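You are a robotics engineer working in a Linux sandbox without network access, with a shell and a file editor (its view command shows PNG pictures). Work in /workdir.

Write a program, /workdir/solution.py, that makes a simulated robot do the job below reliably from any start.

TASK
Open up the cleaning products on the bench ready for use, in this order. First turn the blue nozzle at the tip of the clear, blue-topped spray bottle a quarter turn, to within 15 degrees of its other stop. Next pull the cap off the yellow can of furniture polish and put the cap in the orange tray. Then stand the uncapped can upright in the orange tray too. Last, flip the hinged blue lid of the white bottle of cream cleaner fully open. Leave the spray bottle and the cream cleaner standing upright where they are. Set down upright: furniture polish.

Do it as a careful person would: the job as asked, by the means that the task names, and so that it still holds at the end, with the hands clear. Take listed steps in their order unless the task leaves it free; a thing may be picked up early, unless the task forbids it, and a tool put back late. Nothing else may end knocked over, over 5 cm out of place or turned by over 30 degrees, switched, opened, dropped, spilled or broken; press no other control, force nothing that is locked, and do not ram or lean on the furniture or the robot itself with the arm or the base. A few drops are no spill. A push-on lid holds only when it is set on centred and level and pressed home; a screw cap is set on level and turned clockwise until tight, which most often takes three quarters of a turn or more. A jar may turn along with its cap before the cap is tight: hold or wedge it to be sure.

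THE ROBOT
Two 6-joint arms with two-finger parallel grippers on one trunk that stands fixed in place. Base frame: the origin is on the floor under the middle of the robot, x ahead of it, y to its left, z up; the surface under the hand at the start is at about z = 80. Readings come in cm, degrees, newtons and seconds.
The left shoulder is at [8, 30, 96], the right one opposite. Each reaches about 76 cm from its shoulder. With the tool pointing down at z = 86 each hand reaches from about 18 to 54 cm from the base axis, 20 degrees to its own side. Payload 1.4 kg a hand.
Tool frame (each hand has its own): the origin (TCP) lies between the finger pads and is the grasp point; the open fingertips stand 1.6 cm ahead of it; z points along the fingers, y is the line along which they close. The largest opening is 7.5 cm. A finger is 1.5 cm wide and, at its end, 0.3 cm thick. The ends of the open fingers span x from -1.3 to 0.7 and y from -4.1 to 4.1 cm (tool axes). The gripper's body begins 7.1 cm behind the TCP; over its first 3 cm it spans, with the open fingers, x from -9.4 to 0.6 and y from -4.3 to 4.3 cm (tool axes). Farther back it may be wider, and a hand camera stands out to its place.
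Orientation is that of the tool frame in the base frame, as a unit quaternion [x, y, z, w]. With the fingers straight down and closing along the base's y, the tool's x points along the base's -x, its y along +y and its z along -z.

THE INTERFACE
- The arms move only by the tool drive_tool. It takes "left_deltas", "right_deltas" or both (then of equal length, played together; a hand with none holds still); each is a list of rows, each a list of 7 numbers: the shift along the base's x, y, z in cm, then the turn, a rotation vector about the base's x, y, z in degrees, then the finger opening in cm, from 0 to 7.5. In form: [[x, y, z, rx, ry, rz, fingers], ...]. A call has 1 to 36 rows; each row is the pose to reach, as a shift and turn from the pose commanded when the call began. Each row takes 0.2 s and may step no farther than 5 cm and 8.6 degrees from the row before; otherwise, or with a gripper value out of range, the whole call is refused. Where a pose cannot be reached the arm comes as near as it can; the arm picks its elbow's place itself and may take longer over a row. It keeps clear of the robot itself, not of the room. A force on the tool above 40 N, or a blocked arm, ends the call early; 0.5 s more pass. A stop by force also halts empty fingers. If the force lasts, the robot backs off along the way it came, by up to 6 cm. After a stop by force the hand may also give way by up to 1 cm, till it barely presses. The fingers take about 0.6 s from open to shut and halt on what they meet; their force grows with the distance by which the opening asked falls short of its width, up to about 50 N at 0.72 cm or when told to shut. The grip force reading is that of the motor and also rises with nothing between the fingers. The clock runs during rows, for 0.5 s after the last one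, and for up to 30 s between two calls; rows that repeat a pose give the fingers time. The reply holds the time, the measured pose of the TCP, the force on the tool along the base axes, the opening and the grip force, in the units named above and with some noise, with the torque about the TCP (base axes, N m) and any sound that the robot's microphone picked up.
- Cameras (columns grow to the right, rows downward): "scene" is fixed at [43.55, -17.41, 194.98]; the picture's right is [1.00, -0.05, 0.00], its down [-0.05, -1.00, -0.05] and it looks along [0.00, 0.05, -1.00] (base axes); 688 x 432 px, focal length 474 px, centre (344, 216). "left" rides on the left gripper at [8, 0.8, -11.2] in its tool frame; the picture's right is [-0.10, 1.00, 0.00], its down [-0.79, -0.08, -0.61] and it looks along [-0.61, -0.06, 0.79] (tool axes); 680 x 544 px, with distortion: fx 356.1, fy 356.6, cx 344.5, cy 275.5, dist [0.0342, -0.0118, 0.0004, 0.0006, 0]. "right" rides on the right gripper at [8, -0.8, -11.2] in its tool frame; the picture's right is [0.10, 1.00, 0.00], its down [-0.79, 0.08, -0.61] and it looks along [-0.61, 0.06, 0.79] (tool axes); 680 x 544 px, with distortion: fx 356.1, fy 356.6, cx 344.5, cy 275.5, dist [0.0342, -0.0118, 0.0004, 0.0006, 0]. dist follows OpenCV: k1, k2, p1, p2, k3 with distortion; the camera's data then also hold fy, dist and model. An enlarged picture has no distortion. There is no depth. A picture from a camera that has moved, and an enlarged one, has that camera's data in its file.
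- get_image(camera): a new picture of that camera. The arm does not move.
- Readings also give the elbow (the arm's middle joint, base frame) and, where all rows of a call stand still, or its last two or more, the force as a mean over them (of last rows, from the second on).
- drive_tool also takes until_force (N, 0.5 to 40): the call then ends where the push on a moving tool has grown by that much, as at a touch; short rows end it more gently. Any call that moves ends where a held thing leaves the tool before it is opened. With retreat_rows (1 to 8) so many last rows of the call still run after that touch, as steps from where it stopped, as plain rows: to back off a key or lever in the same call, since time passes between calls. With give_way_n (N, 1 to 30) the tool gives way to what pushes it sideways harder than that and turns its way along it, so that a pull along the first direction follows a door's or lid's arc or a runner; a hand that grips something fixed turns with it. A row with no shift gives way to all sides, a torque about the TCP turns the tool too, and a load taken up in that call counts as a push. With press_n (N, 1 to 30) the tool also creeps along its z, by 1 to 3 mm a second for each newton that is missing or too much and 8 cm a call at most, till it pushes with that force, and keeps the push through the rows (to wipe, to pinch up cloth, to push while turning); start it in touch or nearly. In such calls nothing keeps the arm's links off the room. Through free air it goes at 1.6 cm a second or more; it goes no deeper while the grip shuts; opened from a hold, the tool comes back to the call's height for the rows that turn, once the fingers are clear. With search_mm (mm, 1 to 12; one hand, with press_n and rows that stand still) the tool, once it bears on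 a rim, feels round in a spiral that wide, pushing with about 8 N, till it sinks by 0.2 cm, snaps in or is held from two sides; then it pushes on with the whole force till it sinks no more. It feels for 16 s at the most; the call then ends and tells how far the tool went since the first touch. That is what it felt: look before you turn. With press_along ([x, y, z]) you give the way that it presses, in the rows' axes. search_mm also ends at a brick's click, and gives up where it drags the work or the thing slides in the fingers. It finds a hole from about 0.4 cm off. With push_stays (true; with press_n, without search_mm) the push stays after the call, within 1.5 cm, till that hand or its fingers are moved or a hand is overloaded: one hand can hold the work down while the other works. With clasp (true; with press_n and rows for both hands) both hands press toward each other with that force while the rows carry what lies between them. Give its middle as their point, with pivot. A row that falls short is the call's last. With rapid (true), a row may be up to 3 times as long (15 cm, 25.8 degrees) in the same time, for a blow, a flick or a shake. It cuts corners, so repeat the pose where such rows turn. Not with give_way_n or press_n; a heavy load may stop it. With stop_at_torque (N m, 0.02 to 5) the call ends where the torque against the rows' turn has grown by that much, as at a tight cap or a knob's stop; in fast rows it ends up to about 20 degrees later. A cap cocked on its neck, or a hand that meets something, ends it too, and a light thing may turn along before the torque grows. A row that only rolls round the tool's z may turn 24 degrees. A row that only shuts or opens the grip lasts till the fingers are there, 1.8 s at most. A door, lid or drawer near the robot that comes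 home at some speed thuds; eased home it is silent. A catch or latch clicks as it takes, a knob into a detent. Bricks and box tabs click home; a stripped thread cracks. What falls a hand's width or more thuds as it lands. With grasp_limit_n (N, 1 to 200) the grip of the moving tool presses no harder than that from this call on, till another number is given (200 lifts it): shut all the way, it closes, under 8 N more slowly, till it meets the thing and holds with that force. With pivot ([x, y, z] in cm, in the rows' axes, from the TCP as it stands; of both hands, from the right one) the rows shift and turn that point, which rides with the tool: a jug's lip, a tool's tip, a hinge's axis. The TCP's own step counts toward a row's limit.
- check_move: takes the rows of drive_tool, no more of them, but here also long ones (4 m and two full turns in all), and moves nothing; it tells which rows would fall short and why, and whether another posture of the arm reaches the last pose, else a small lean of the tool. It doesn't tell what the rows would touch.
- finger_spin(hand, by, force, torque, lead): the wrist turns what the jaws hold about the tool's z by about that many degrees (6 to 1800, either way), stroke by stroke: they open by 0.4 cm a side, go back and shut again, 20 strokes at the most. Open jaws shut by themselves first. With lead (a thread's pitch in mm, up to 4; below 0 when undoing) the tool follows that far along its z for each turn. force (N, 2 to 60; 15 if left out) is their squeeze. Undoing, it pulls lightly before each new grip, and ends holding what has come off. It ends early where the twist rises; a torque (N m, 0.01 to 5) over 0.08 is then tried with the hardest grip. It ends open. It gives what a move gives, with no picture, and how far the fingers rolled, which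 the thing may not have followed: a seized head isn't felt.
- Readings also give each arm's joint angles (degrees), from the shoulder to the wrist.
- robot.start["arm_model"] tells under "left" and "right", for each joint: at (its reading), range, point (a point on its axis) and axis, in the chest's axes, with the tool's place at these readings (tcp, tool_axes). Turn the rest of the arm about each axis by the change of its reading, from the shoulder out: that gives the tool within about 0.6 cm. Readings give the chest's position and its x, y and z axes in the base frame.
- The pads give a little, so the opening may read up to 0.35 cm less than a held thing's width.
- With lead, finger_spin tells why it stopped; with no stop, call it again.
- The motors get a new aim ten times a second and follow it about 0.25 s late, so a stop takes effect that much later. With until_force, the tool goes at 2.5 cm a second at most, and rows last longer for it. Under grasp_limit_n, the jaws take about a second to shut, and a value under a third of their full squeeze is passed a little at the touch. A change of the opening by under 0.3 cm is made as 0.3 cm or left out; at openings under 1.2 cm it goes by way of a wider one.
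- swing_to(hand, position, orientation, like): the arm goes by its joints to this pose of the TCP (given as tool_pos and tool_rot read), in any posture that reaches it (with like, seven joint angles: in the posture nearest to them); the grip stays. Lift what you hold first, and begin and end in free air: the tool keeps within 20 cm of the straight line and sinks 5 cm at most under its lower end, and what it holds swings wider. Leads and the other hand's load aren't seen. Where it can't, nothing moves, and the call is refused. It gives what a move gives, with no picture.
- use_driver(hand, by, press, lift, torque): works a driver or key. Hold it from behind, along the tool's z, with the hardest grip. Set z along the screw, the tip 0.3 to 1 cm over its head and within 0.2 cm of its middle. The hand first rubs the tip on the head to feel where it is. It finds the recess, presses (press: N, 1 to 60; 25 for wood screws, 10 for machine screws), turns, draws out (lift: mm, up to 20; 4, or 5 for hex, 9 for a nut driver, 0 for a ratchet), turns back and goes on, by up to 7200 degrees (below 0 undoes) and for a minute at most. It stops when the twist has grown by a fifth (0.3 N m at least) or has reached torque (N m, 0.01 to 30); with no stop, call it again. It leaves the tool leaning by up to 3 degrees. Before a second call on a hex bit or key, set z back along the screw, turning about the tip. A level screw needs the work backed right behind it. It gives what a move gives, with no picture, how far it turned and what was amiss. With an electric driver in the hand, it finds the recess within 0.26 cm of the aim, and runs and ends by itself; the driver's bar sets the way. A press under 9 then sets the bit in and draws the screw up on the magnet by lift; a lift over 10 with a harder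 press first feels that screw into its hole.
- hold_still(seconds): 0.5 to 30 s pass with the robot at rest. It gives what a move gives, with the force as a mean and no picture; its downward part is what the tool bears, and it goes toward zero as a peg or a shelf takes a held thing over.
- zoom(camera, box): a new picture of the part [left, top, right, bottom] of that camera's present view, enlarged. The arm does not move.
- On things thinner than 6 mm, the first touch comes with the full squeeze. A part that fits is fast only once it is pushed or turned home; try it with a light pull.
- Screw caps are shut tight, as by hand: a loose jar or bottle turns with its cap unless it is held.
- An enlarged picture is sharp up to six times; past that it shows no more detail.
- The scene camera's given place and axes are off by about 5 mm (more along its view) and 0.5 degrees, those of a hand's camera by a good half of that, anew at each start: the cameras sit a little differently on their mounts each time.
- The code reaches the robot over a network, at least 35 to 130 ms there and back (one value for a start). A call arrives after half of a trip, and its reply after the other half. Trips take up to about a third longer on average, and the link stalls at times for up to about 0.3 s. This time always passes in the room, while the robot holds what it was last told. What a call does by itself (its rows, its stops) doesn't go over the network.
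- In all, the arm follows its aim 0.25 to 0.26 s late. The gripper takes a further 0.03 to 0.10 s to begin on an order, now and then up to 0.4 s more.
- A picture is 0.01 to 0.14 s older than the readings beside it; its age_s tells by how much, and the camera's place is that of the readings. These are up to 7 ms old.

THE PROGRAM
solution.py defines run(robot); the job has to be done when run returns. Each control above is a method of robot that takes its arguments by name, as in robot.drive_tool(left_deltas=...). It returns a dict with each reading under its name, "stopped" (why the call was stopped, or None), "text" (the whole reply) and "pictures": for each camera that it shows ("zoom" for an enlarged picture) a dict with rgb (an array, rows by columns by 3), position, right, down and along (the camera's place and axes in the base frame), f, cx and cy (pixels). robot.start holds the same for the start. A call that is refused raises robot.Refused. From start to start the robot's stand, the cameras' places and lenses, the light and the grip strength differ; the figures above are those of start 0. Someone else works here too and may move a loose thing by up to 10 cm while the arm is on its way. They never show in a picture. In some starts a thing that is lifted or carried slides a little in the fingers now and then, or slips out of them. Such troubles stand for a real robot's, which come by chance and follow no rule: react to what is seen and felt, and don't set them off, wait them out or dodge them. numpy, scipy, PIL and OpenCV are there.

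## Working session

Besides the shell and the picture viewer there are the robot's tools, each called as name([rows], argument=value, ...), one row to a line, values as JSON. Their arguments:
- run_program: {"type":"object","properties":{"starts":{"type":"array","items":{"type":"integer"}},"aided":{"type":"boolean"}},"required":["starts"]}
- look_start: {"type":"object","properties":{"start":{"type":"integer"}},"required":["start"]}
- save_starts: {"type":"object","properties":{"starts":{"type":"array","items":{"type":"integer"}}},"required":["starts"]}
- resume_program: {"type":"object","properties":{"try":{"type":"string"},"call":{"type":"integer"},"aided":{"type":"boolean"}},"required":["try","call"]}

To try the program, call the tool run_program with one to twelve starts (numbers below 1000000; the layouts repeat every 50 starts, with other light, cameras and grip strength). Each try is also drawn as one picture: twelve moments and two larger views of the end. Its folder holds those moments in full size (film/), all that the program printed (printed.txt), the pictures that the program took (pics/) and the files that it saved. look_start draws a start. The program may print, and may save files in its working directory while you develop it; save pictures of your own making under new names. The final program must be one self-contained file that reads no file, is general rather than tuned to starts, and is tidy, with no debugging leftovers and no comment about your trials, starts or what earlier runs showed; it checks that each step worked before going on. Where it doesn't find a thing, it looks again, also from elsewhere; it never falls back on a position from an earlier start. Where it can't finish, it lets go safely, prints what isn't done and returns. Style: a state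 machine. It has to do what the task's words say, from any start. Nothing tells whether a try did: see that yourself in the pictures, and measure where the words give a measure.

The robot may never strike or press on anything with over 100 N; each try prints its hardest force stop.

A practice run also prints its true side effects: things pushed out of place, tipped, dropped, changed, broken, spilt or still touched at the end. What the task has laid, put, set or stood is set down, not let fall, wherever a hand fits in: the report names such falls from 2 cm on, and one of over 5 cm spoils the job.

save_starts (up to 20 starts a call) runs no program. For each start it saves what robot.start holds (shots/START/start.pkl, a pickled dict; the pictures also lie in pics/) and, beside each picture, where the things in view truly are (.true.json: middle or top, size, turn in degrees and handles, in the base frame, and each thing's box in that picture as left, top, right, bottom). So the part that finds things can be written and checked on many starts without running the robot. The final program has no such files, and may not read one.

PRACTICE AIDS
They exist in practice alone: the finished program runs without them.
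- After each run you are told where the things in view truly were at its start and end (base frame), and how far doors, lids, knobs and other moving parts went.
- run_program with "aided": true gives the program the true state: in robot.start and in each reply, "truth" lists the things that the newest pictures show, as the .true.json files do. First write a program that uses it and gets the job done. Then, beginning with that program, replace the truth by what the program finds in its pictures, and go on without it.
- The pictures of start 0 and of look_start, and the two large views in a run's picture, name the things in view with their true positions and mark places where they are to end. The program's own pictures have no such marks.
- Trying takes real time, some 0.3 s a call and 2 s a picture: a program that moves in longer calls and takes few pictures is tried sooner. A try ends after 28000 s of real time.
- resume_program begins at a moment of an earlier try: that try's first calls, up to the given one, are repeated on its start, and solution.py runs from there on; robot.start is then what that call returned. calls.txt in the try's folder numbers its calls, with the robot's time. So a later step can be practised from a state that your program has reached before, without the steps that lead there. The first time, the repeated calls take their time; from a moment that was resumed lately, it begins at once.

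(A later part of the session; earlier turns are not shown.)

View /workdir/pics/m0.png

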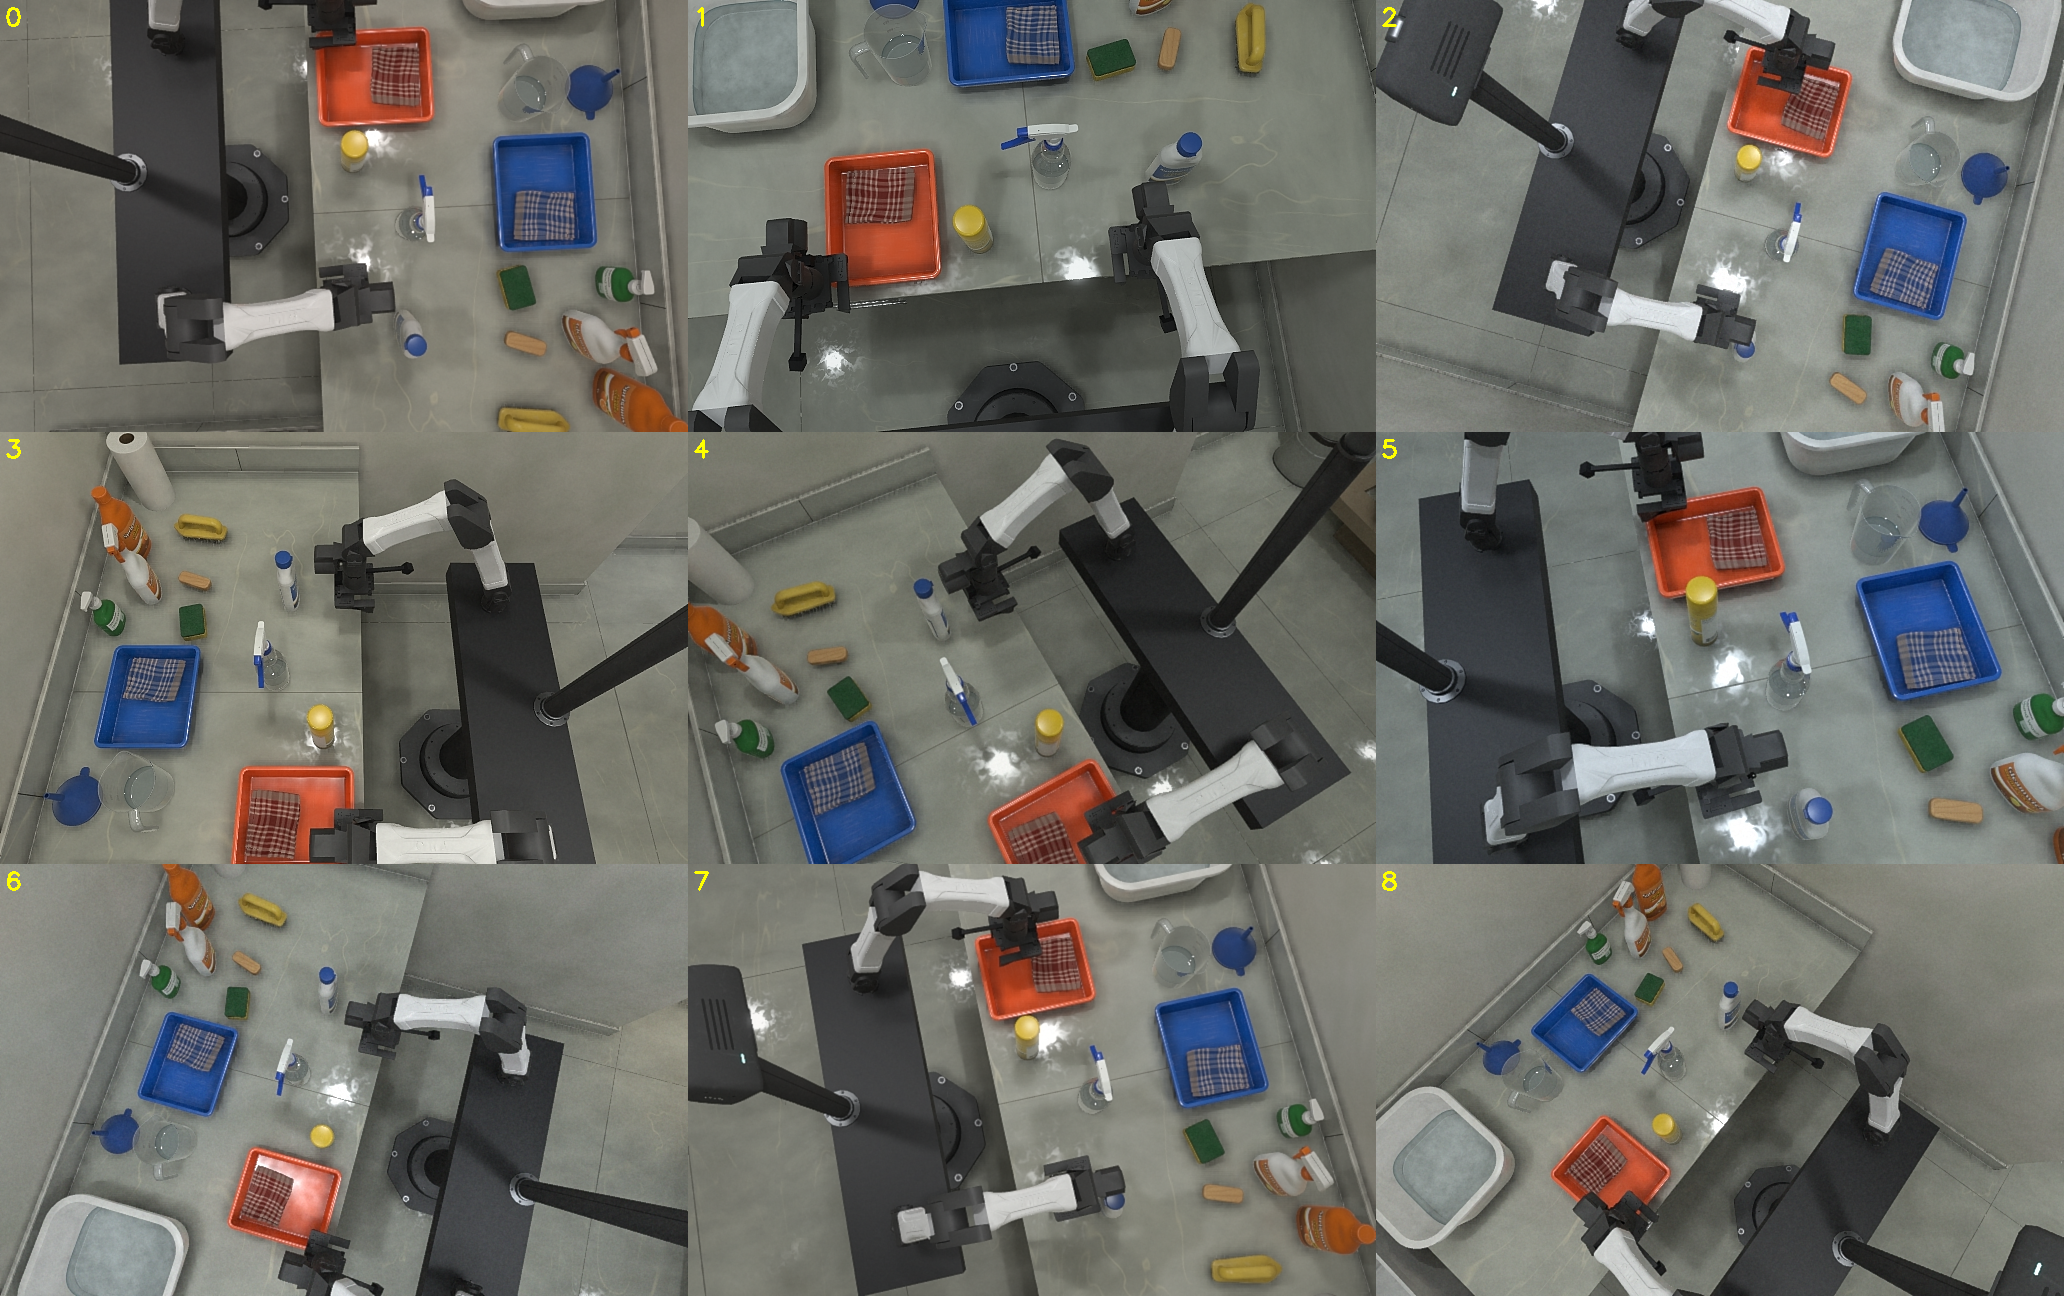

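```bash
cd /workdir; cat > solution.py <<'E'
import numpy as np
def proj(p,X):
    d=np.array(X)-p['position']
    z=d@p['along']
    return p['cx']+p['f']*(d@p['right'])/z, p['cy']+p['f']*(d@p['down'])/z
def run(robot):
    T={t['name']:t for t in robot.start['truth']} if isinstance(robot.start['truth'],list) else None
    print(type(robot.start['truth']), robot.start.keys())
    print([m for m in dir(robot) if not m.startswith('_')])
    p=robot.start['pictures']['scene']
    for n,h in (('blue nozzle',45),('lid',45),('cream cleaner flip lid',45)):
        u,v=proj(p,T[n]['centre'])
        r=robot.zoom(camera='scene',box=[int(u-h),int(v-h*0.7),int(u+h),int(v+h*0.7)])
        z=r['pictures']['zoom']
        print(r.keys(),{k:(v.shape if k=='rgb' else v) for k,v in z.items()})
        print(r['text'])
    r=robot.drive_tool(left_deltas=[[0,0,2*i,0,0,0,7.5] for i in range(1,6)])
    print(r['text'], r['pictures'].keys())
    r=robot.check_move(left_deltas=[[30,0,10,0,0,0,7.5]])
    print(r)
E
```

```text
(no output)
```

run_program(starts=[3], aided=true)

```text
start 3: the program ran to its end; ended at 2 s after 5 calls; force stops 0; side effects: none; picture: runs/004_start3/film.png
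truly, at the start (base frame, cm): blue nozzle middle [65.0, -4.6, 106.4], turned to 0.0 degrees (shut 0.0, open 90.0); furniture polish can middle [52.0, 6.0, 89.7], turned -90.0 degrees; tray top [58.0, 25.0, 80.4], turned 0.0 degrees; cream cleaner flip lid middle [62.0, -34.0, 101.0], turned to -0.0 degrees (shut 0.0, open 150.0); plastic tray middle [58.0, 25.0, 82.6], turned 0.0 degrees; cream cleaner middle [62.0, -34.0, 90.3], turned -90.0 degrees; checked cloth middle [63.4, 26.0, 80.7], its own corners [[69.6, 32.7, 80.9], [69.2, 33.0, 81.0], [69.4, 31.2, 81.3], [68.9, 31.1, 81.3]], 26% lying open; lid middle [52.0, 6.0, 99.0], turned -90.0 degrees; blue-topped spray bottle middle [65.0, -10.0, 90.7], turned -90.0 degrees; spray head middle [65.0, -9.8, 94.1], turned -90.0 degrees; top drawer middle [69.0, 42.0, 68.6], slid to 0.0 (shut 0.0, open 47.5); blue trigger middle [65.0, -4.5, 102.8], turned to -0.0 degrees (shut 0.0, open 30.0)
truly, at the end (base frame, cm): blue nozzle middle [65.0, -4.6, 106.4], turned to 0.0 degrees (shut 0.0, open 90.0); furniture polish can middle [52.0, 6.0, 89.7], turned -90.0 degrees; tray top [58.0, 25.0, 80.4], turned 0.0 degrees; cream cleaner flip lid middle [62.0, -34.0, 101.0], turned to -0.0 degrees (shut 0.0, open 150.0); cream cleaner middle [62.0, -34.0, 90.3], turned -90.0 degrees; plastic tray middle [58.0, 25.0, 82.6], turned 0.0 degrees; lid middle [52.0, 6.0, 99.0], turned -90.0 degrees; checked cloth middle [63.4, 26.0, 80.7], its own corners [[69.6, 32.7, 80.9], [69.2, 33.0, 81.0], [69.4, 31.2, 81.3], [68.9, 31.1, 81.3]], 26% lying open; blue-topped spray bottle middle [65.0, -10.0, 90.7], turned -90.0 degrees; spray head middle [65.0, -9.8, 94.1], turned -90.0 degrees; blue trigger middle [65.0, -4.5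, 102.8], turned to -0.0 degrees (shut 0.0, open 30.0); top drawer middle [69.0, 42.0, 68.6], slid to 0.0 (shut 0.0, open 47.5)
truly, parts that move: blue nozzle turns from 0 (shut) to 90 (open) degrees: 0 at the start, 0 to 0 on the way, 0 at the end; cream cleaner flip lid turns from 0 (shut) to 150 (open) degrees: -0 at the start, -0 to -0 on the way, -0 at the end; top drawer slides from 0 (shut) to 475 (open) mm: 0 at the start, 0 to 0 on the way, 0 at the end; blue trigger turns from 0 (shut) to 30 (open) degrees: -0 at the start, -0 to -0 on the way, -0 at the end
, -120.0]
chest position: [-0.01, -0.02, 96.01]
chest axes: [[1.0, 0.0, 0.0], [0.0, 1.0, 0.0], [0.0, 0.0, 1.0]] dict_keys([])
{'stopped': None, 'text': 'left hand would fall short: row 1 (row 1: joint 4 at its end (1 is at the shoulder); short by 28.7 cm and 0.0 degrees; no clear posture reaches the last pose from here)', 'left hand would fall short': 'row 1 (row 1: joint 4 at its end (1 is at the shoulder); short by 28.7 cm and 0.0 degrees; no clear posture reaches the last pose from here)', 'truth': [{'name': 'blue nozzle', 'centre': [65.0, -4.6, 106.4], 'handles': [[65.0, -4.5, 106.4]], 'moves': 'turns', 'axis': [0.0, -1.0, 0.0], 'pivot': [65.0, -5.0, 106.4], 'now': 0.0, 'shut_open': [0.0, 90.0]}, {'name': 'furniture polish can', 'centre': [52.0, 6.0, 89.7], 'size': [5.7, 5.7, 19.5], 'yaw': -90.0, 'tilt': 0, 'foot_top_z': [80.0, 99.5]}, {'name': 'tray', 'top': [58.0, 25.0, 80.4], 'size': [23.0, 18.6], 'yaw': 0.0}, {'name': 'cream cleaner flip lid', 'centre': [62.0, -34.0, 101.0], 'handles': [[59.8, -34.0, 100.7]], 'moves': 'turns', 'axis': [0.0, 1.0, 0.0], 'pivot': [64.0, -34.0, 100.7], 'now': -0.0, 'shut_open': [0.0, 150.0]}, {'name': 'cream cleaner', 'centre': [62.0, -34.0, 90.3], 'size': [8.0, 4.6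, 20.5], 'yaw': -90.0, 'tilt': 0, 'foot_top_z': [80.0, 100.5]}, {'name': 'plastic tray', 'centre': [58.0, 25.0, 82.6], 'size': [27.0, 22.6, 5.3], 'yaw': 0.0, 'tilt': 0, 'foot_top_z': [80.0, 85.3]}, {'name': 'lid', 'centre': [52.0, 6.0, 99.0], 'size': [5.7, 5.7, 5.2], 'yaw': -90.0, 'tilt': 0, 'foot_top_z': [96.4, 101.6]}, {'name': 'checked cloth', 'centre': [63.4, 26.0, 80.7], 'corners': [[69.6, 32.7, 80.9], [58.4, 33.7, 80.5], [57.5, 19.9, 81.4], [68.6, 18.6, 80.8]], 'top_z': 81.7, 'own_corners': [[69.6, 32.7, 80.9], [69.2, 33.0, 81.0], [69.4, 31.2, 81.3], [68.9, 31.1, 81.3]], 'lies_open': 0.26}, {'name': 'blue-topped spray bottle', 'centre': [65.0, -10.0, 90.7], 'size': [7.9, 7.9, 21.4], 'yaw': -90.0, 'tilt': 0, 'foot_top_z': [80.0, 101.4]}, {'name': 'spray head', 'centre': [65.0, -9.8, 94.1], 'size': [8.5, 3.4, 26.3], 'yaw': -90.0, 'tilt': 0, 'foot_top_z': [81.0, 107.2]}, {'name': 'blue trigger', 'centre': [65.0, -4.5, 102.8], 'handles': [[65.0, -3.0, 101.6]], 'moves': 'turns', 'axis': [-1.0, 0.0, 0.0], 'pivot': [65.0, -6.4, 105.6], 'now': -0.0, 'shut_open': [0.0, 30.0]}, {'name': 'top drawer', 'centre': [69.0, 42.0, 68.6], 'handles': [[44.2, 42.0, 69.9]], 'moves': 'slides', 'axis': [-1.0, 0.0, 0.0], 'now': 0.0, 'shut_open': [0.0, 47.5]}], 'pictures': {}}
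```

```bash
cd /workdir; ls runs/004_start3 runs/004_start3/*/; cut -c1-600 runs/004_start3/printed.txt | head -40; cat runs/004_start3/calls.txt | cut -c1-200; python3 -c "
import cv2,glob,numpy as np
f=sorted(glob.glob('runs/004_start3/pics/*zoom*.png'));print(f)
cv2.imwrite('pics/z.png',np.hstack([cv2.imread(x)[:430] for x in f]))"
```

```text
runs/004_start3:
calls.txt
film
film.png
pics
printed.txt
solution.py

runs/004_start3/film/:
00_0s.png
01_0s.png
02_0s.png
03_0s.png
04_0s.png
05_0s.png
06_2s.png
07_2s.png
08_2s.png
09_2s.png
10_2s.png
11_2s.png

runs/004_start3/pics/:
000_left.json
000_left.png
000_right.json
000_right.png
000_scene.json
000_scene.png
001_zoom.json
001_zoom.png
002_zoom.json
002_zoom.png
003_zoom.json
003_zoom.png
<class 'list'> dict_keys(['stopped', 'text', 'clock', 'left_tool_pos', 'left_tool_rot', 'left_contact_force', 'left_moment', 'left_gripper_width', 'left_grip_force', 'left_joint angles', 'left_elbow', 'right_tool_pos', 'right_tool_rot', 'right_contact_force', 'right_moment', 'right_gripper_width', 'right_grip_force', 'right_joint angles', 'right_elbow', 'chest position', 'chest axes', 'truth', 'pictures', 'arm_model'])
['Refused', 'start']
dict_keys(['stopped', 'text', '6.86 times; it has an f, cx and cy of its own', 'truth', 'pictures']) {'position': array([ 47.33,  28.91, 190.96]), 'right': array([-1.    ,  0.0078,  0.    ]), 'down': array([ 0.0071,  0.9162, -0.4006]), 'along': array([-0.0031, -0.4005, -0.9163]), 'f': 2999.9, 'cx': 940.6, 'cy': 109.7, 'age_s': 0.046, 'rgb': (432, 688, 3)}
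6.86 times; it has an f, cx and cy of its own
dict_keys(['stopped', 'text', '6.86 times; it has an f, cx and cy of its own', 'truth', 'pictures']) {'position': array([ 47.33,  28.91, 190.96]), 'right': array([-1.    ,  0.0078,  0.    ]), 'down': array([ 0.0071,  0.9162, -0.4006]), 'along': array([-0.0031, -0.4005, -0.9163]), 'f': 2999.9, 'cx': 501.7, 'cy': -288.0, 'age_s': 0.029, 'rgb': (432, 688, 3)}
6.86 times; it has an f, cx and cy of its own
dict_keys(['stopped', 'text', '6.86 times; it has an f, cx and cy of its own', 'truth', 'pictures']) {'position': array([ 47.33,  28.91, 190.96]), 'right': array([-1.    ,  0.0078,  0.    ]), 'down': array([ 0.0071,  0.9162, -0.4006]), 'along': array([-0.0031, -0.4005, -0.9163]), 'f': 2999.9, 'cx': 769.1, 'cy': 816.0, 'age_s': 0.046, 'rgb': (432, 688, 3)}
6.86 times; it has an f, cx and cy of its own
clock: 1.7
left_tool_pos: [39.7, 30.03, 98.07]
left_tool_rot: [0.004, 1.0, 0.003, -0.004]
left_contact_force: [-0.4, 0.1, -3.0]
left_moment: [0.01, -0.09, -0.01]
left_gripper_width: 7.49
left_grip_force: 0.0
left_joint angles: [0.1, 25.1, 0.0, 73.8, 81.6, 90.3, -0.3]
left_elbow: [19.2, 30.0, 119.87]
right_tool_pos: [39.81, -30.16, 88.42]
right_tool_rot: [0.001, 1.0, 0.0, 0.003]
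right_contact_force: [-0.4, -0.1, -0.3]
right_moment: [0.0, -0.01, 0.0]
right_gripper_width: 7.49
right_grip_force: 0.0
right_joint angles: [-0.3, 26.8, 0.0, 93.3, 59.7, 90.0, -0.2]
right_elbow: [19.91, -30.09, 119.6]
left joints allow a turn about the tool's z of: [120.0, -120.0]
chest position: [-0.01, -0.02, 96.01]
chest axes: [[1.0, 0.0, 0.0], [0.0, 1.0, 0.0], [0.0, 0.0, 1.0]] dict_keys([])
{'stopped': None, 'text': 'left hand would fall short: row 1 (row 1: joint 4 at its end (1 is at the shoulder); short by 28.7 cm and 0.0 degrees; no clear posture reaches the last pose from here)', 'left hand would fall short': 'row 1 (row 1: joint 4 at its end (1 is at the shoulder); short by 28.7 cm and 0.0 degrees; no clear posture reaches the last pose from here)', 'truth': [{'name': 'blue nozzle', 'centre': [65.0, -4.6, 106.4], 'handles': [[65.0, -4.5, 106.4]], 'moves': 'turns', 'axis': [0.0, -1.0, 0.0], 'pivot': [65.0, -5.0, 106.4], 'now': 0.0, 'shut_open': [0.0, 90.0]}, {'name': 'furnit
1 0.1 s zoom
2 0.1 s zoom
3 0.2 s zoom
4 1.7 s drive_tool
5 1.8 s check_move
['runs/004_start3/pics/001_zoom.png', 'runs/004_start3/pics/002_zoom.png', 'runs/004_start3/pics/003_zoom.png']
```

View /workdir/pics/z.png

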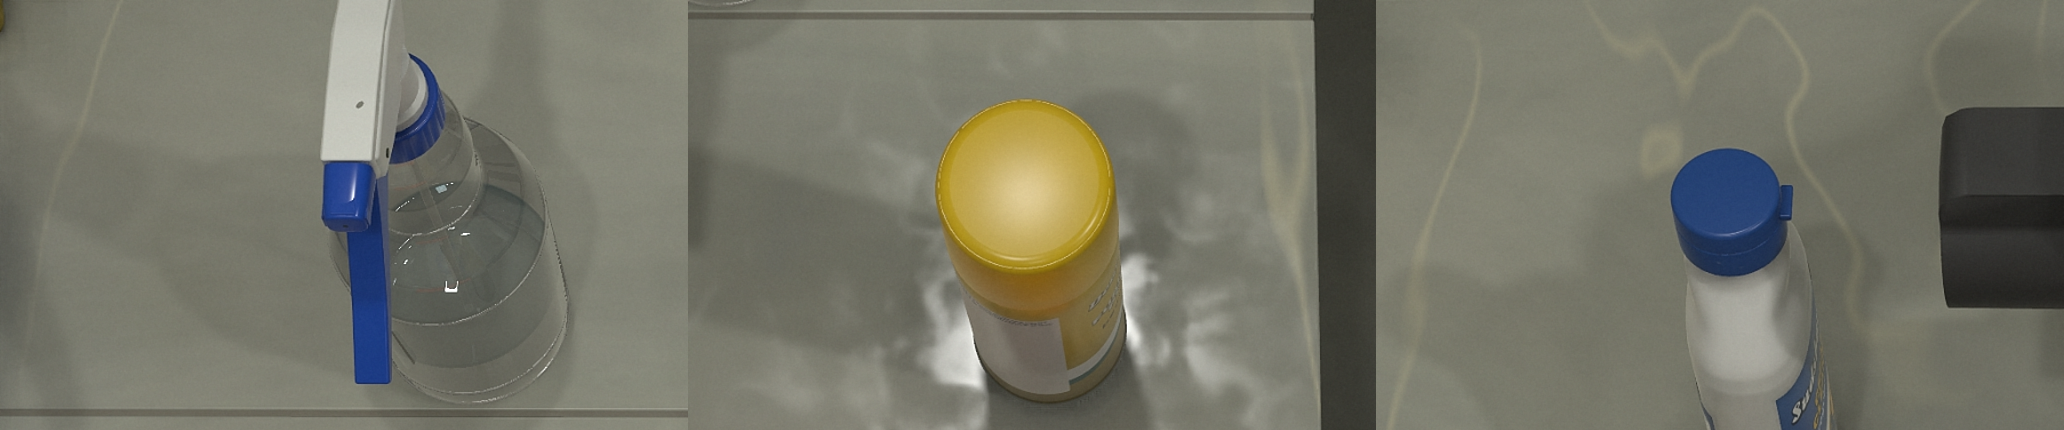

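View /workdir/runs/004_start3/film.png

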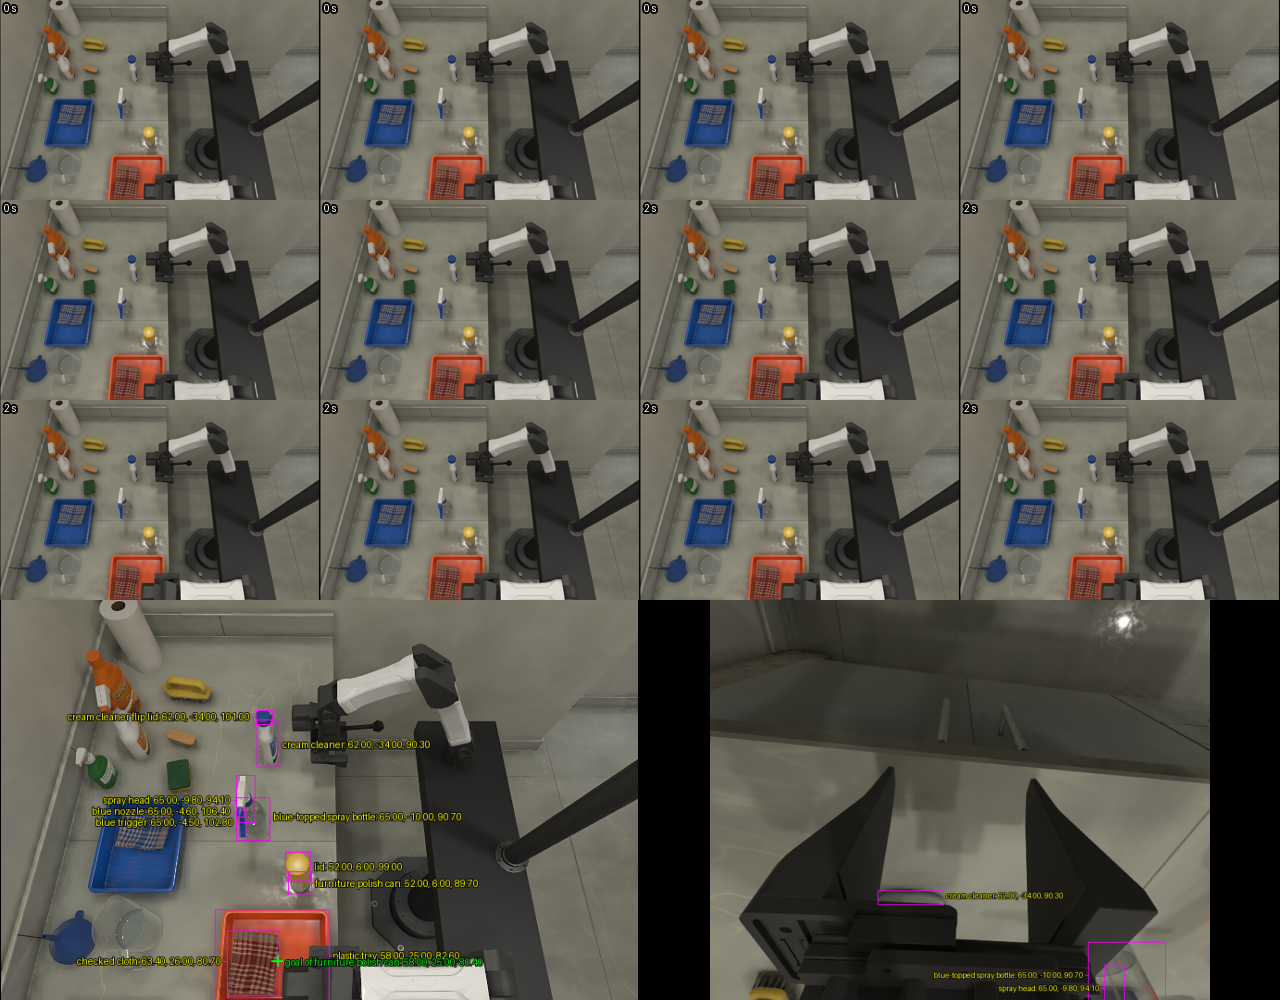

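```bash
mkdir -p /workdir/dev; cd /workdir/dev; cat > kin.py <<'E'
import numpy as np
from scipy.spatial.transform import Rotation as Rot

def rotv(v):
    return Rot.from_rotvec(np.asarray(v, float), degrees=True).as_matrix()
def vrot(R):
    return Rot.from_matrix(R).as_rotvec(degrees=True)
def unit(v):
    v = np.asarray(v, float); return v / np.linalg.norm(v)
def tool(yaw, pitch, roll=0.0):
    y, p = np.radians([yaw, pitch])
    z = np.array([np.cos(p) * np.cos(y), np.cos(p) * np.sin(y), -np.sin(p)])
    s = np.array([-np.sin(y), np.cos(y), 0.0])
    return np.column_stack([np.cross(s, z), s, z]) @ rotv([0, 0, roll])
def rod(a, t):
    K = np.array([[0, -a[2], a[1]], [a[2], 0, -a[0]], [-a[1], a[0], 0]])
    return np.eye(3) + np.sin(t) * K + (1 - np.cos(t)) * K @ K
class Chain:
    def __init__(self, m, chest):
        k = [i for i, a in enumerate(m['axis']) if np.linalg.norm(a) > .5]
        self.k = k
        self.at = np.array(m['at'])[k]
        self.lo, self.hi = np.array(m['range'])[k].T
        self.pt = np.array(m['point'])[k] + chest
        self.ax = np.array([unit(m['axis'][i]) for i in k])
        self.tcp = np.array(m['tcp']) + chest
        self.R0 = Rot.from_matrix(np.array(m['tool_axes']).T).as_matrix()
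    def fk(self, q):
        R, t = np.eye(3), np.zeros(3)
        P, A = [], []
        for p, a, d in zip(self.pt, self.ax, np.radians(q - self.at)):
            P.append(R @ p + t); A.append(R @ a)
            S = rod(a, d)
            t = t + R @ (p - S @ p); R = R @ S
        return R @ self.tcp + t, R @ self.R0, np.array(P), np.array(A)
    def jac(self, q):
        x, S, P, A = self.fk(q)
        return np.vstack([np.cross(A, x - P).T, A.T])
    def ik(self, p, R, q=None, n=40):
        q = np.array([0, 30, 80, -10, 90, 0.]) if q is None else np.array(q, float)
        for _ in range(n):
            x, S, P, A = self.fk(q)
            e = np.r_[p - x, 20 * np.radians(vrot(R @ S.T))]
            if np.linalg.norm(e) < .02: break
            J = np.vstack([np.cross(A, x - P).T, 20 * A.T])
            d = np.degrees(np.linalg.solve(J.T @ J + .5 * np.eye(6), J.T @ e))
            q = np.clip(q + d * min(1, 25 / np.abs(d).max()), self.lo, self.hi)
        return q, np.linalg.norm(e)
    def margin(self, q):
        lo = self.lo.copy(); lo[2] = 16
        return min((q - lo).min(), (self.hi - q).min())
E
cat > reach.py <<'E'
from kin import *
import pickle
d=pickle.load(open('../shots/0/start.pkl','rb'))
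C={h:Chain(d['arm_model'][h],np.array([0,0,96.])) for h in ('left','right')}
if __name__=='__main__':
  np.set_printoptions(precision=0,suppress=True,linewidth=200)
  for noz in ([55,.4],[55,-4.6],[60,-9.6],[65,-9.6],[65,.4]):
    print('nozzle',noz)
    for yaw,pitch in ((-90,0),(-80,0),(-70,0),(-60,0),(-50,0),(-90,20),(-70,20)):
        s=''
        for roll in range(-180,181,15):
            best=-1
            q,e=C['left'].ik(np.array(noz+[106.4]),tool(yaw,pitch,roll),[-30,40,70,-20,60,0])
            s+='%4s'%('%d'%C['left'].margin(q) if e<.1 else '.')
        print('%4d %3d'%(yaw,pitch),s)
E
python3 reach.py
```

```text
nozzle [55, 0.4]
 -90   0    .   .   .   .   .  11  11  11  11  11  12  12  12  13  13  13  14  14  14  13   .   .   .   .   .
 -80   0    .   .   .   .   .  12  21  21  22  22  22  23  24  24  25  25  26  26  26  13   .   .   .   .   .
 -70   0    .   .   .   .   .  12  27  32  33  33  34  35  35  36  37  38  39  39  28  12   .   .   .   .   .
 -60   0    .   .   .   .   .  12  27  42  44  45  46  47  48  49  49  48  45  43  28  13   .   .   .   .   .
 -50   0    .   .   .   .   .  12  27  42  48  49  50  51  51  50  49  47  45  42  28  13   .   .   .   .   .
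 -90  20    .   .  22   8   .   .   .   .   .   .   .   .   0  21  24  24  11   .   .   .   .   .   .   .   .
 -70  20    .   .   .   8  23  38  38  38  39  39  40  41  42  42  43  44  37  22   7   .   .   .   .   .   .
nozzle [55, -4.6]
 -90   0    .   .   .   .   .  12  16  16  16  17  17  17  18  18  19  19  19  19  19  12   .   .   .   .   .
 -80   0    .   .   .   .   .  12  27  27  27  27  28  28  29  30  30  31  32  32  28  13   .   .   .   .   .
 -70   0    .   .   .   .   .  12  27  38  38  39  39  40  41  42  43  44  45  43  28  12   .   .   .   .   .
 -60   0    .   .   .   .   .  12  27  42  50  51  52  53  54  53  51  50  47  43  28  13   .   .   .   .   .
 -50   0    .   .   .   .   .  12  27  42  50  51  52  53  53  52  51  49  47  43  28  13   .   .   .   .   .
 -90  20    .   .  12  -2   .   .   .   .   .   .   .   .   .  12  26  28  19   4   .   .   .   .   .   .   .
 -70  20    .   .   .   4  19  34  42  43  41  40  41  44  47  47  48  49  41  26  11   .   .   .   .   .   .
nozzle [60, -9.6]
 -90   0    .   .   .   .   .   .   .   .   .   .   .   .   7  21  21  22  22  22  22  13   .   .   .   .   .
 -80   0    .   .   .   .   .  12   6   2   6  13  20  27  32  33  33  34  34  35  28  13   .   .   .   .   .
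 -70   0    .   .   .   .   .  12  27  34  35  36  39  43  44  45  46  46  47  43  28  13   .   .   .   .   .
 -60   0    .   .   .   .   .  12  27  42  48  49  50  52  55  57  58  58  56  43  28  13   .   .   .   .   .
 -50   0    .   .   .   .   .  12  27  42  57  57  58  59  60  60  59  57  55  43  28  13   .   .   .   .   .
 -90  20    .   .   .   .   .   .   .   .   .   .   .   .   .   .   .   .   .   .   .   .   .   .   .   .   .
 -70  20    .   .   .   2  10   .   .   .   .   .   .   .   .   .  16  27  35  27  12   .   .   .   .   .   .
nozzle [65, -9.6]
 -90   0    .   .   .   .   .   .   .   .   .   .   .   .   .   .   .   .   .  10  16  13   .   .   .   .   .
 -80   0    .   .   .   .   .   .   .   .   .   .   .   .   .   .   6  21  28  32  28  13   .   .   .   .   .
 -70   0    .   .   .   .   .   .   .   .   .   .   .   .  12  22  30  36  40  43  28  13   .   .   .   .   .
 -60   0    .   .   .   .   .  12  17  15  15  18  21  26  31  35  40  43  47  43  28  13   .   .   .   .   .
 -50   0    .   .   .   .   .  12  27  35  34  34  35  37  39  42  45  47  49  43  28  13   .   .   .   .   .
 -90  20    .   .   .   .   .   .   .   .   .   .   .   .   .   .   .   .   .   .   .   .   .   .   .   .   .
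 -70  20    .   .   .   .   .   .   .   .   .   .   .   .   .   .   .   .   .   .  10   .   .   .   .   .   .
nozzle [65, 0.4]
 -90   0    .   .   .   .   .   .   .   .   .   .   .   .   .   .  10  11  11  11  11  11   .   .   .   .   .
 -80   0    .   .   .   .   .   .   .   .   .   .   .   8  21  21  22  22  22  23  23  13   .   .   .   .   .
 -70   0    .   .   .   .   .  12  22  20  21  25  29  32  32  33  34  34  35  35  28  13   .   .   .   .   .
 -60   0    .   .   .   .   .  12  27  41  41  42  43  43  44  45  46  47  47  43  28  13   .   .   .   .   .
 -50   0    .   .   .   .   .  12  27  42  53  54  55  56  57  58  59  57  54  43  28  13   .   .   .   .   .
 -90  20    .   .   .   .   .   .   .   .   .   .   .   .   .   .   .   .   .   .   .   .   .   .   .   .   .
 -70  20    .   .   .   .   .   .   .   .   .   .   .   .   .   .   .  18  28  19   4   .   .   .   .   .   .
```

```bash
cd /workdir/dev; cat > core.py <<'E'
import pickle
class Rig:
    def __init__(s, robot):
        s.robot = robot; s.r = robot.start; s.log = []
        s.truth = {t['name']: t for t in robot.start.get('truth', [])}
        am = robot.start.get('arm_model') or AM
        s.C = {h: Chain(am[h], np.array([0, 0, 96.])) for h in ('left', 'right')}
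        s.cmd = {h: s.pose(h) for h in s.C}
        s.grip = {h: s.r[h + '_gripper_width'] if s.r[h + '_gripper_width'] < 7.4 else 7.5 for h in s.C}
    def pose(s, h):
        return np.array(s.r[h + '_tool_pos']), Rot.from_quat(s.r[h + '_tool_rot']).as_matrix()
    def q(s, h):
        return np.array(s.r[h + '_joint angles'])[s.C[h].k]
    def note(s, r):
        for t in r.get('truth', []): s.truth[t['name']] = t
    def path(s, h, poses, grip=None, **kw):
        if grip is not None: s.grip[h] = grip
        for i in range(0, len(poses), 36):
            p0, R0 = s.cmd[h]
            ch = poses[i:i + 36]
            rows = [[float(x) for x in (*(p - p0), *vrot(R @ R0.T), s.grip[h])] for p, R in ch]
            r = s.robot.drive_tool(**{h + '_deltas': rows}, **kw)
            s.r = r; s.note(r); s.cmd[h] = ch[-1]
            if r['stopped']:
                print('STOP', r['stopped']); s.cmd[h] = s.pose(h); break
        return r
    def go(s, h, p=None, R=None, v=3.0, w=6.0, grip=None, hold=0, **kw):
        p0, R0 = s.cmd[h]
        p = p0 if p is None else np.array(p, float); R = R0 if R is None else R
        rv = vrot(R @ R0.T)
        n = max(1, int(np.ceil(max(np.linalg.norm(p - p0) / v, np.linalg.norm(rv) / w))))
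        return s.path(h, [(p0 + (p - p0) * t, rotv(rv * t) @ R0) for t in np.arange(1, n + 1) / n] + [(p, R)] * hold, grip, **kw)
    def jgo(s, h, p, R, grip=None, seed=None):
        C = s.C[h]; q0, _ = C.ik(*s.cmd[h], s.q(h)); q1, e = C.ik(np.array(p, float), R, q0 if seed is None else seed)
        if e > .2: print('UNREACH', e)
        n = 2
        while True:
            P = [C.fk(q0 + (q1 - q0) * t)[:2] for t in np.arange(n + 1) / n]
            if all(np.linalg.norm(a[0] - b[0]) < 3.5 and np.linalg.norm(vrot(a[1] @ b[1].T)) < 7 for a, b in zip(P, P[1:])): break
            n += 1
        return s.path(h, P[1:], grip)
    def settle(s, h, p, R, n=2):
        for _ in range(n):
            m, S = s.pose(h); c, Q = s.cmd[h]
            s.go(h, c + p - m, R @ S.T @ Q, hold=1)
    def show(s, h, tag=''):
        m, S = s.pose(h); c, Q = s.cmd[h]; r = s.r
        print(tag, h, 'p', m.round(2), 'lag', (m - c).round(2), vrot(S @ Q.T).round(1), 'F', r[h + '_contact_force'], 'M', r[h + '_moment'], 'w', r[h + '_gripper_width'], r[h + '_grip_force'], 'q', s.q(h), [v for k, v in r.items() if 'sound' in k or 'hear' in k])
    def pic(s, cam, box=None, tag=''):
        r = s.robot.get_image(camera=cam) if box is None else s.robot.zoom(camera=cam, box=[int(b) for b in box])
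        s.note(r)
        p = r['pictures'][cam if box is None else 'zoom']
        s.log.append(dict(tag=tag, cam=cam, pic=p, r={k: v for k, v in s.r.items() if k not in ('pictures', 'truth')}, truth=dict(s.truth), cmd=dict(s.cmd)))
        return p
    def look(s, cam, X, half, tag=''):
        p = dict(s.robot.start['pictures']['scene']) if cam == 'scene' else s.pic(cam, tag=tag)
        u, v = proj(p, X); h = half * p['f'] / ((np.array(X) - p['position']) @ p['along'])
        H, W = p['rgb'].shape[:2]
        return s.pic(cam, [max(0, u - h * W / H), max(0, v - h), min(W, u + h * W / H), min(H, v + h)], tag)
    def save(s):
        pickle.dump(s.log, open('log.pkl', 'wb'))
    def T(s, n, k='centre'):
        return np.array(s.truth[n][k], float)
def proj(p, X):
    d = np.array(X) - p['position']
    z = d @ p['along']
    return p['cx'] + p['f'] * (d @ p['right']) / z, p['cy'] + p['f'] * (d @ p['down']) / z
E
python3 - <<'E'
import pickle
d=pickle.load(open('../shots/0/start.pkl','rb'))
open('am.py','w').write('AM = '+repr(d['arm_model'])+'\n')
E
cat > mk.sh <<'E'
#!/bin/sh
cd /workdir/dev; cat kin.py am.py core.py "$@" > ../solution.py
E
chmod +x mk.sh
cat > e1.py <<'E'
def run(robot):
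    g = Rig(robot)
    noz = g.T('blue nozzle'); lid = g.T('cream cleaner flip lid'); cap = g.T('lid')
    h = 'right'
    g.go(h, [32, -30, 100], tool(0, 75)); g.show(h)
    def view(h, X, R, d, half, tag):
        c = R @ np.array([8, 0, -11.2]); ray = R @ unit([-.42, 0, .9])
        p = X - ray * d - c
        g.jgo(h, p, R); g.show(h, tag); g.settle(h, p, R, 1); g.show(h, tag)
        g.look(h, X, half, tag)
    view(h, lid + [0, 0, -1], tool(0, 25), 22, 3.5, 'lid front')
    view(h, lid + [0, 0, -1], tool(-55, 25), 22, 3.5, 'lid side')
    g.jgo(h, [42, -25, 112], tool(0, 25))
    view(h, noz + [0, 0, -2], tool(5, 25), 20, 5, 'noz side')
    g.jgo(h, [42, -25, 112], tool(0, 25))
    h = 'left'
    g.go(h, [32, 30, 100], tool(0, 75)); g.show(h)
    g.jgo(h, [45, 25, 112], tool(-30, 25))
    view(h, cap + [0, 0, -2], tool(-50, 25), 24, 7, 'cap')
    g.jgo(h, [50, 15, 114], tool(-50, 25))
    view(h, noz + [0, 0, -1], tool(-80, 22), 24, 4, 'noz front')
    g.pic('scene')
    g.save()
E
./mk.sh e1.py
cat > sheet.py <<'E'
import sys,cv2,glob,numpy as np
# usage: sheet.py out cols width files...
out,cols,w=sys.argv[1],int(sys.argv[2]),int(sys.argv[3])
ims=[]
for f in sys.argv[4:]:
    im=cv2.imread(f); im=cv2.resize(im,(w,int(w*im.shape[0]/im.shape[1])),interpolation=cv2.INTER_AREA)
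    cv2.putText(im,'/'.join(f.split('/')[-3::2])[:-4],(3,14),0,.45,(0,255,255),1); ims.append(im)
H=max(i.shape[0] for i in ims)
ims=[cv2.copyMakeBorder(i,0,H-i.shape[0],0,0,0) for i in ims]
while len(ims)%cols: ims.append(ims[0]*0)
cv2.imwrite(out,np.vstack([np.hstack(ims[i:i+cols]) for i in range(0,len(ims),cols)]))
E
```

```text
(no output)
```

run_program(starts=[0], aided=true)

```text
start 0: the program ran to its end; ended at 28 s after 27 calls; force stops 0; side effects: none; picture: runs/005_start0/film.png
truly, at the start (base frame, cm): blue nozzle middle [60.0, -9.6, 106.4], turned to 0.0 degrees (shut 0.0, open 90.0); furniture polish can middle [47.0, 1.0, 89.7], turned -90.0 degrees; tray top [53.0, 20.0, 80.4], turned 0.0 degrees; cream cleaner flip lid middle [57.0, -39.0, 101.0], turned to -0.0 degrees (shut 0.0, open 150.0); plastic tray middle [53.0, 20.0, 82.6], turned 0.0 degrees; cream cleaner middle [57.0, -39.0, 90.3], turned -90.0 degrees; checked cloth middle [58.4, 21.0, 80.7], its own corners [[64.6, 27.7, 80.9], [64.2, 28.0, 81.0], [64.4, 26.2, 81.3], [63.9, 26.1, 81.3]], 26% lying open; blue-topped spray bottle middle [60.0, -15.0, 90.7], turned -90.0 degrees; spray head middle [60.0, -14.8, 94.1], turned -90.0 degrees; lid middle [47.0, 1.0, 99.0], turned -90.0 degrees; blue trigger middle [60.0, -9.5, 102.8], turned to -0.0 degrees (shut 0.0, open 30.0); top drawer middle [64.0, 37.0, 68.6], slid to 0.0 (shut 0.0, open 47.5); second drawer middle [64.0, 37.0, 56.4], slid to 0.0 (shut 0.0, open 47.5); sponge middle [84.0, -31.0, 81.6]
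truly, at the end (base frame, cm): blue nozzle middle [60.0, -9.6, 106.4], turned to 0.0 degrees (shut 0.0, open 90.0); furniture polish can middle [47.0, 1.0, 89.7], turned -90.0 degrees; tray top [53.0, 20.0, 80.4], turned 0.0 degrees; cream cleaner flip lid middle [57.0, -39.0, 101.0], turned to -0.0 degrees (shut 0.0, open 150.0); blue trigger middle [60.0, -9.5, 102.8], turned to -0.0 degrees (shut 0.0, open 30.0); lid middle [47.0, 1.0, 99.0], turned -90.0 degrees; spray head middle [60.0, -14.8, 94.1], turned -90.0 degrees; blue-topped spray bottle middle [60.0, -15.0, 90.7], turned -90.0 degrees; cream cleaner middle [57.0, -39.0, 90.3], turned -90.0 degrees; plastic tray middle [53.0, 20.0, 82.6], turned 0.0 degrees; checked cloth middle [58.4, 21.0, 80.7], its own corners [[64.6, 27.7, 80.9], [64.2, 28.0, 81.0], [64.4, 26.2, 81.3], [63.9, 26.1, 81.3]], 26% lying open; measuring jug middle [87.5, 15.0, 87.2], turned 110.0 degrees; plastic tray middle [91.0, -9.0, 82.6], turned -90.0 degrees
truly, parts that move: blue nozzle turns from 0 (shut) to 90 (open) degrees: 0 at the start, 0 to 0 on the way, 0 at the end; cream cleaner flip lid turns from 0 (shut) to 150 (open) degrees: -0 at the start, -0 to -0 on the way, -0 at the end; blue trigger turns from 0 (shut) to 30 (open) degrees: -0 at the start, -0 to -0 on the way, -0 at the end; top drawer slides from 0 (shut) to 475 (open) mm: 0 at the start, 0 to 0 on the way, 0 at the end; second drawer slides from 0 (shut) to 475 (open) mm: 0 at the start, 0 to 0 on the way, 0 at the end
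 right p [ 32.39 -30.24  99.93] lag [ 0.39 -0.24 -0.07] [-0.  -0.1  0.3] F [4.6, -0.5, 2.9] M [0.05, -0.08, 0.07] w 7.51 0.2 q [ -0.5  -6.  105.2  65.7  89.7  -0.8] []
lid front right p [ 48.54 -38.99 102.77] lag [0.01 0.01 0.26] [-0.  -0.1 -0.2] F [-0.9, 0.0, 1.5] M [0.02, 0.12, -0.03] w 7.51 0.1 q [-16.9  -5.8 121.6   0.2  74.9  -7.3] []
lid front right p [ 48.44 -39.11 102.54] lag [-0.08 -0.1   0.29] [-0.  -0.1 -0.2] F [0.0, 0.7, 2.3] M [0.02, 0.1, -0.03] w 7.51 0.1 q [-17.3  -5.8 122.1  -0.3  74.4  -7.5] []
lid side right p [ 52.13 -32.12 102.67] lag [-0.01 -0.06  0.16] [-0.  -0.   0.5] F [-1.2, -2.0, 1.2] M [0.07, 0.1, 0.09] w 7.51 0.1 q [ 12.6  16.6  91.6  32.  146.6  45.1] []
lid side right p [ 52.1  -32.05 102.41] lag [-0.06 -0.04  0.06] [ 0.  -0.2  0.4] F [-3.7, -3.4, -2.5] M [0.03, -0.06, 0.09] w 7.51 0.0 q [ 12.8  17.   91.3  32.8 147.1  46.3] []
noz side right p [ 53.35 -10.39 106.49] lag [-0.2  -0.23 -0.42] [-0.3  0.8  0.1] F [-6.0, -3.8, -2.6] M [-0.03, 0.07, 0.08] w 7.51 0.0 q [ 28.3  11.4  94.1  12.3 110.9  10.3] []
noz side right p [ 53.72 -10.15 107.15] lag [-0.03 -0.21 -0.18] [0.  0.1 0.2] F [-1.0, -1.2, -0.4] M [0.02, 0.06, 0.03] w 7.51 0.0 q [ 28.4  11.5  93.6  11.  111.   10.3] []
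 left p [32.3  29.74 99.68] lag [ 0.3  -0.26 -0.32] [ 0.2 -0.1  0.3] F [2.7, -0.2, -1.1] M [-0.02, -0.05, 0.03] w 7.51 0.0 q [  0.7  -6.2 105.8  65.3  90.4   0.8] []
cap left p [40.14  8.91 99.82] lag [-0.13 -0.11  0.31] [-0.1 -0.4 -0.1] F [0.4, 1.5, 2.9] M [0.05, 0.06, -0.06] w 7.51 0.0 q [ 23.1 -10.4 132.3  -4.7  65.8 -12.1] []
cap left p [40.19  9.05 99.38] lag [-0.21 -0.08  0.18] [-0.2 -0.5  0.1] F [-1.2, 0.6, 2.3] M [0.04, 0.03, 0.03] w 7.51 0.1 q [ 22.9 -10.  132.7  -5.2  65.8 -12.1] []
noz front left p [ 57.76   1.14 106.95] lag [-0.33  0.3  -0.36] [0.7 1.4 0.6] F [-4.9, 2.4, -1.0] M [0.06, 0.11, 0.06] w 7.51 0.2 q [ 17.3  54.5  23.3  53.9  35.3 -34.8] []
noz front left p [ 58.23   0.86 109.8 ] lag [-0.26  0.34  2.08] [-0.7 -2.6  1.4] F [-2.6, -0.3, 2.2] M [0.0, -0.05, 0.06] w 7.51 0.0 q [ 17.4  56.1  15.9  54.2  35.  -34.9] []
```

```bash
cd /workdir; python3 dev/sheet.py pics/s.png 4 500 $(ls runs/005_start0/pics/*.png | grep -v 000_ | head -10)
```

```text
(no output)
```

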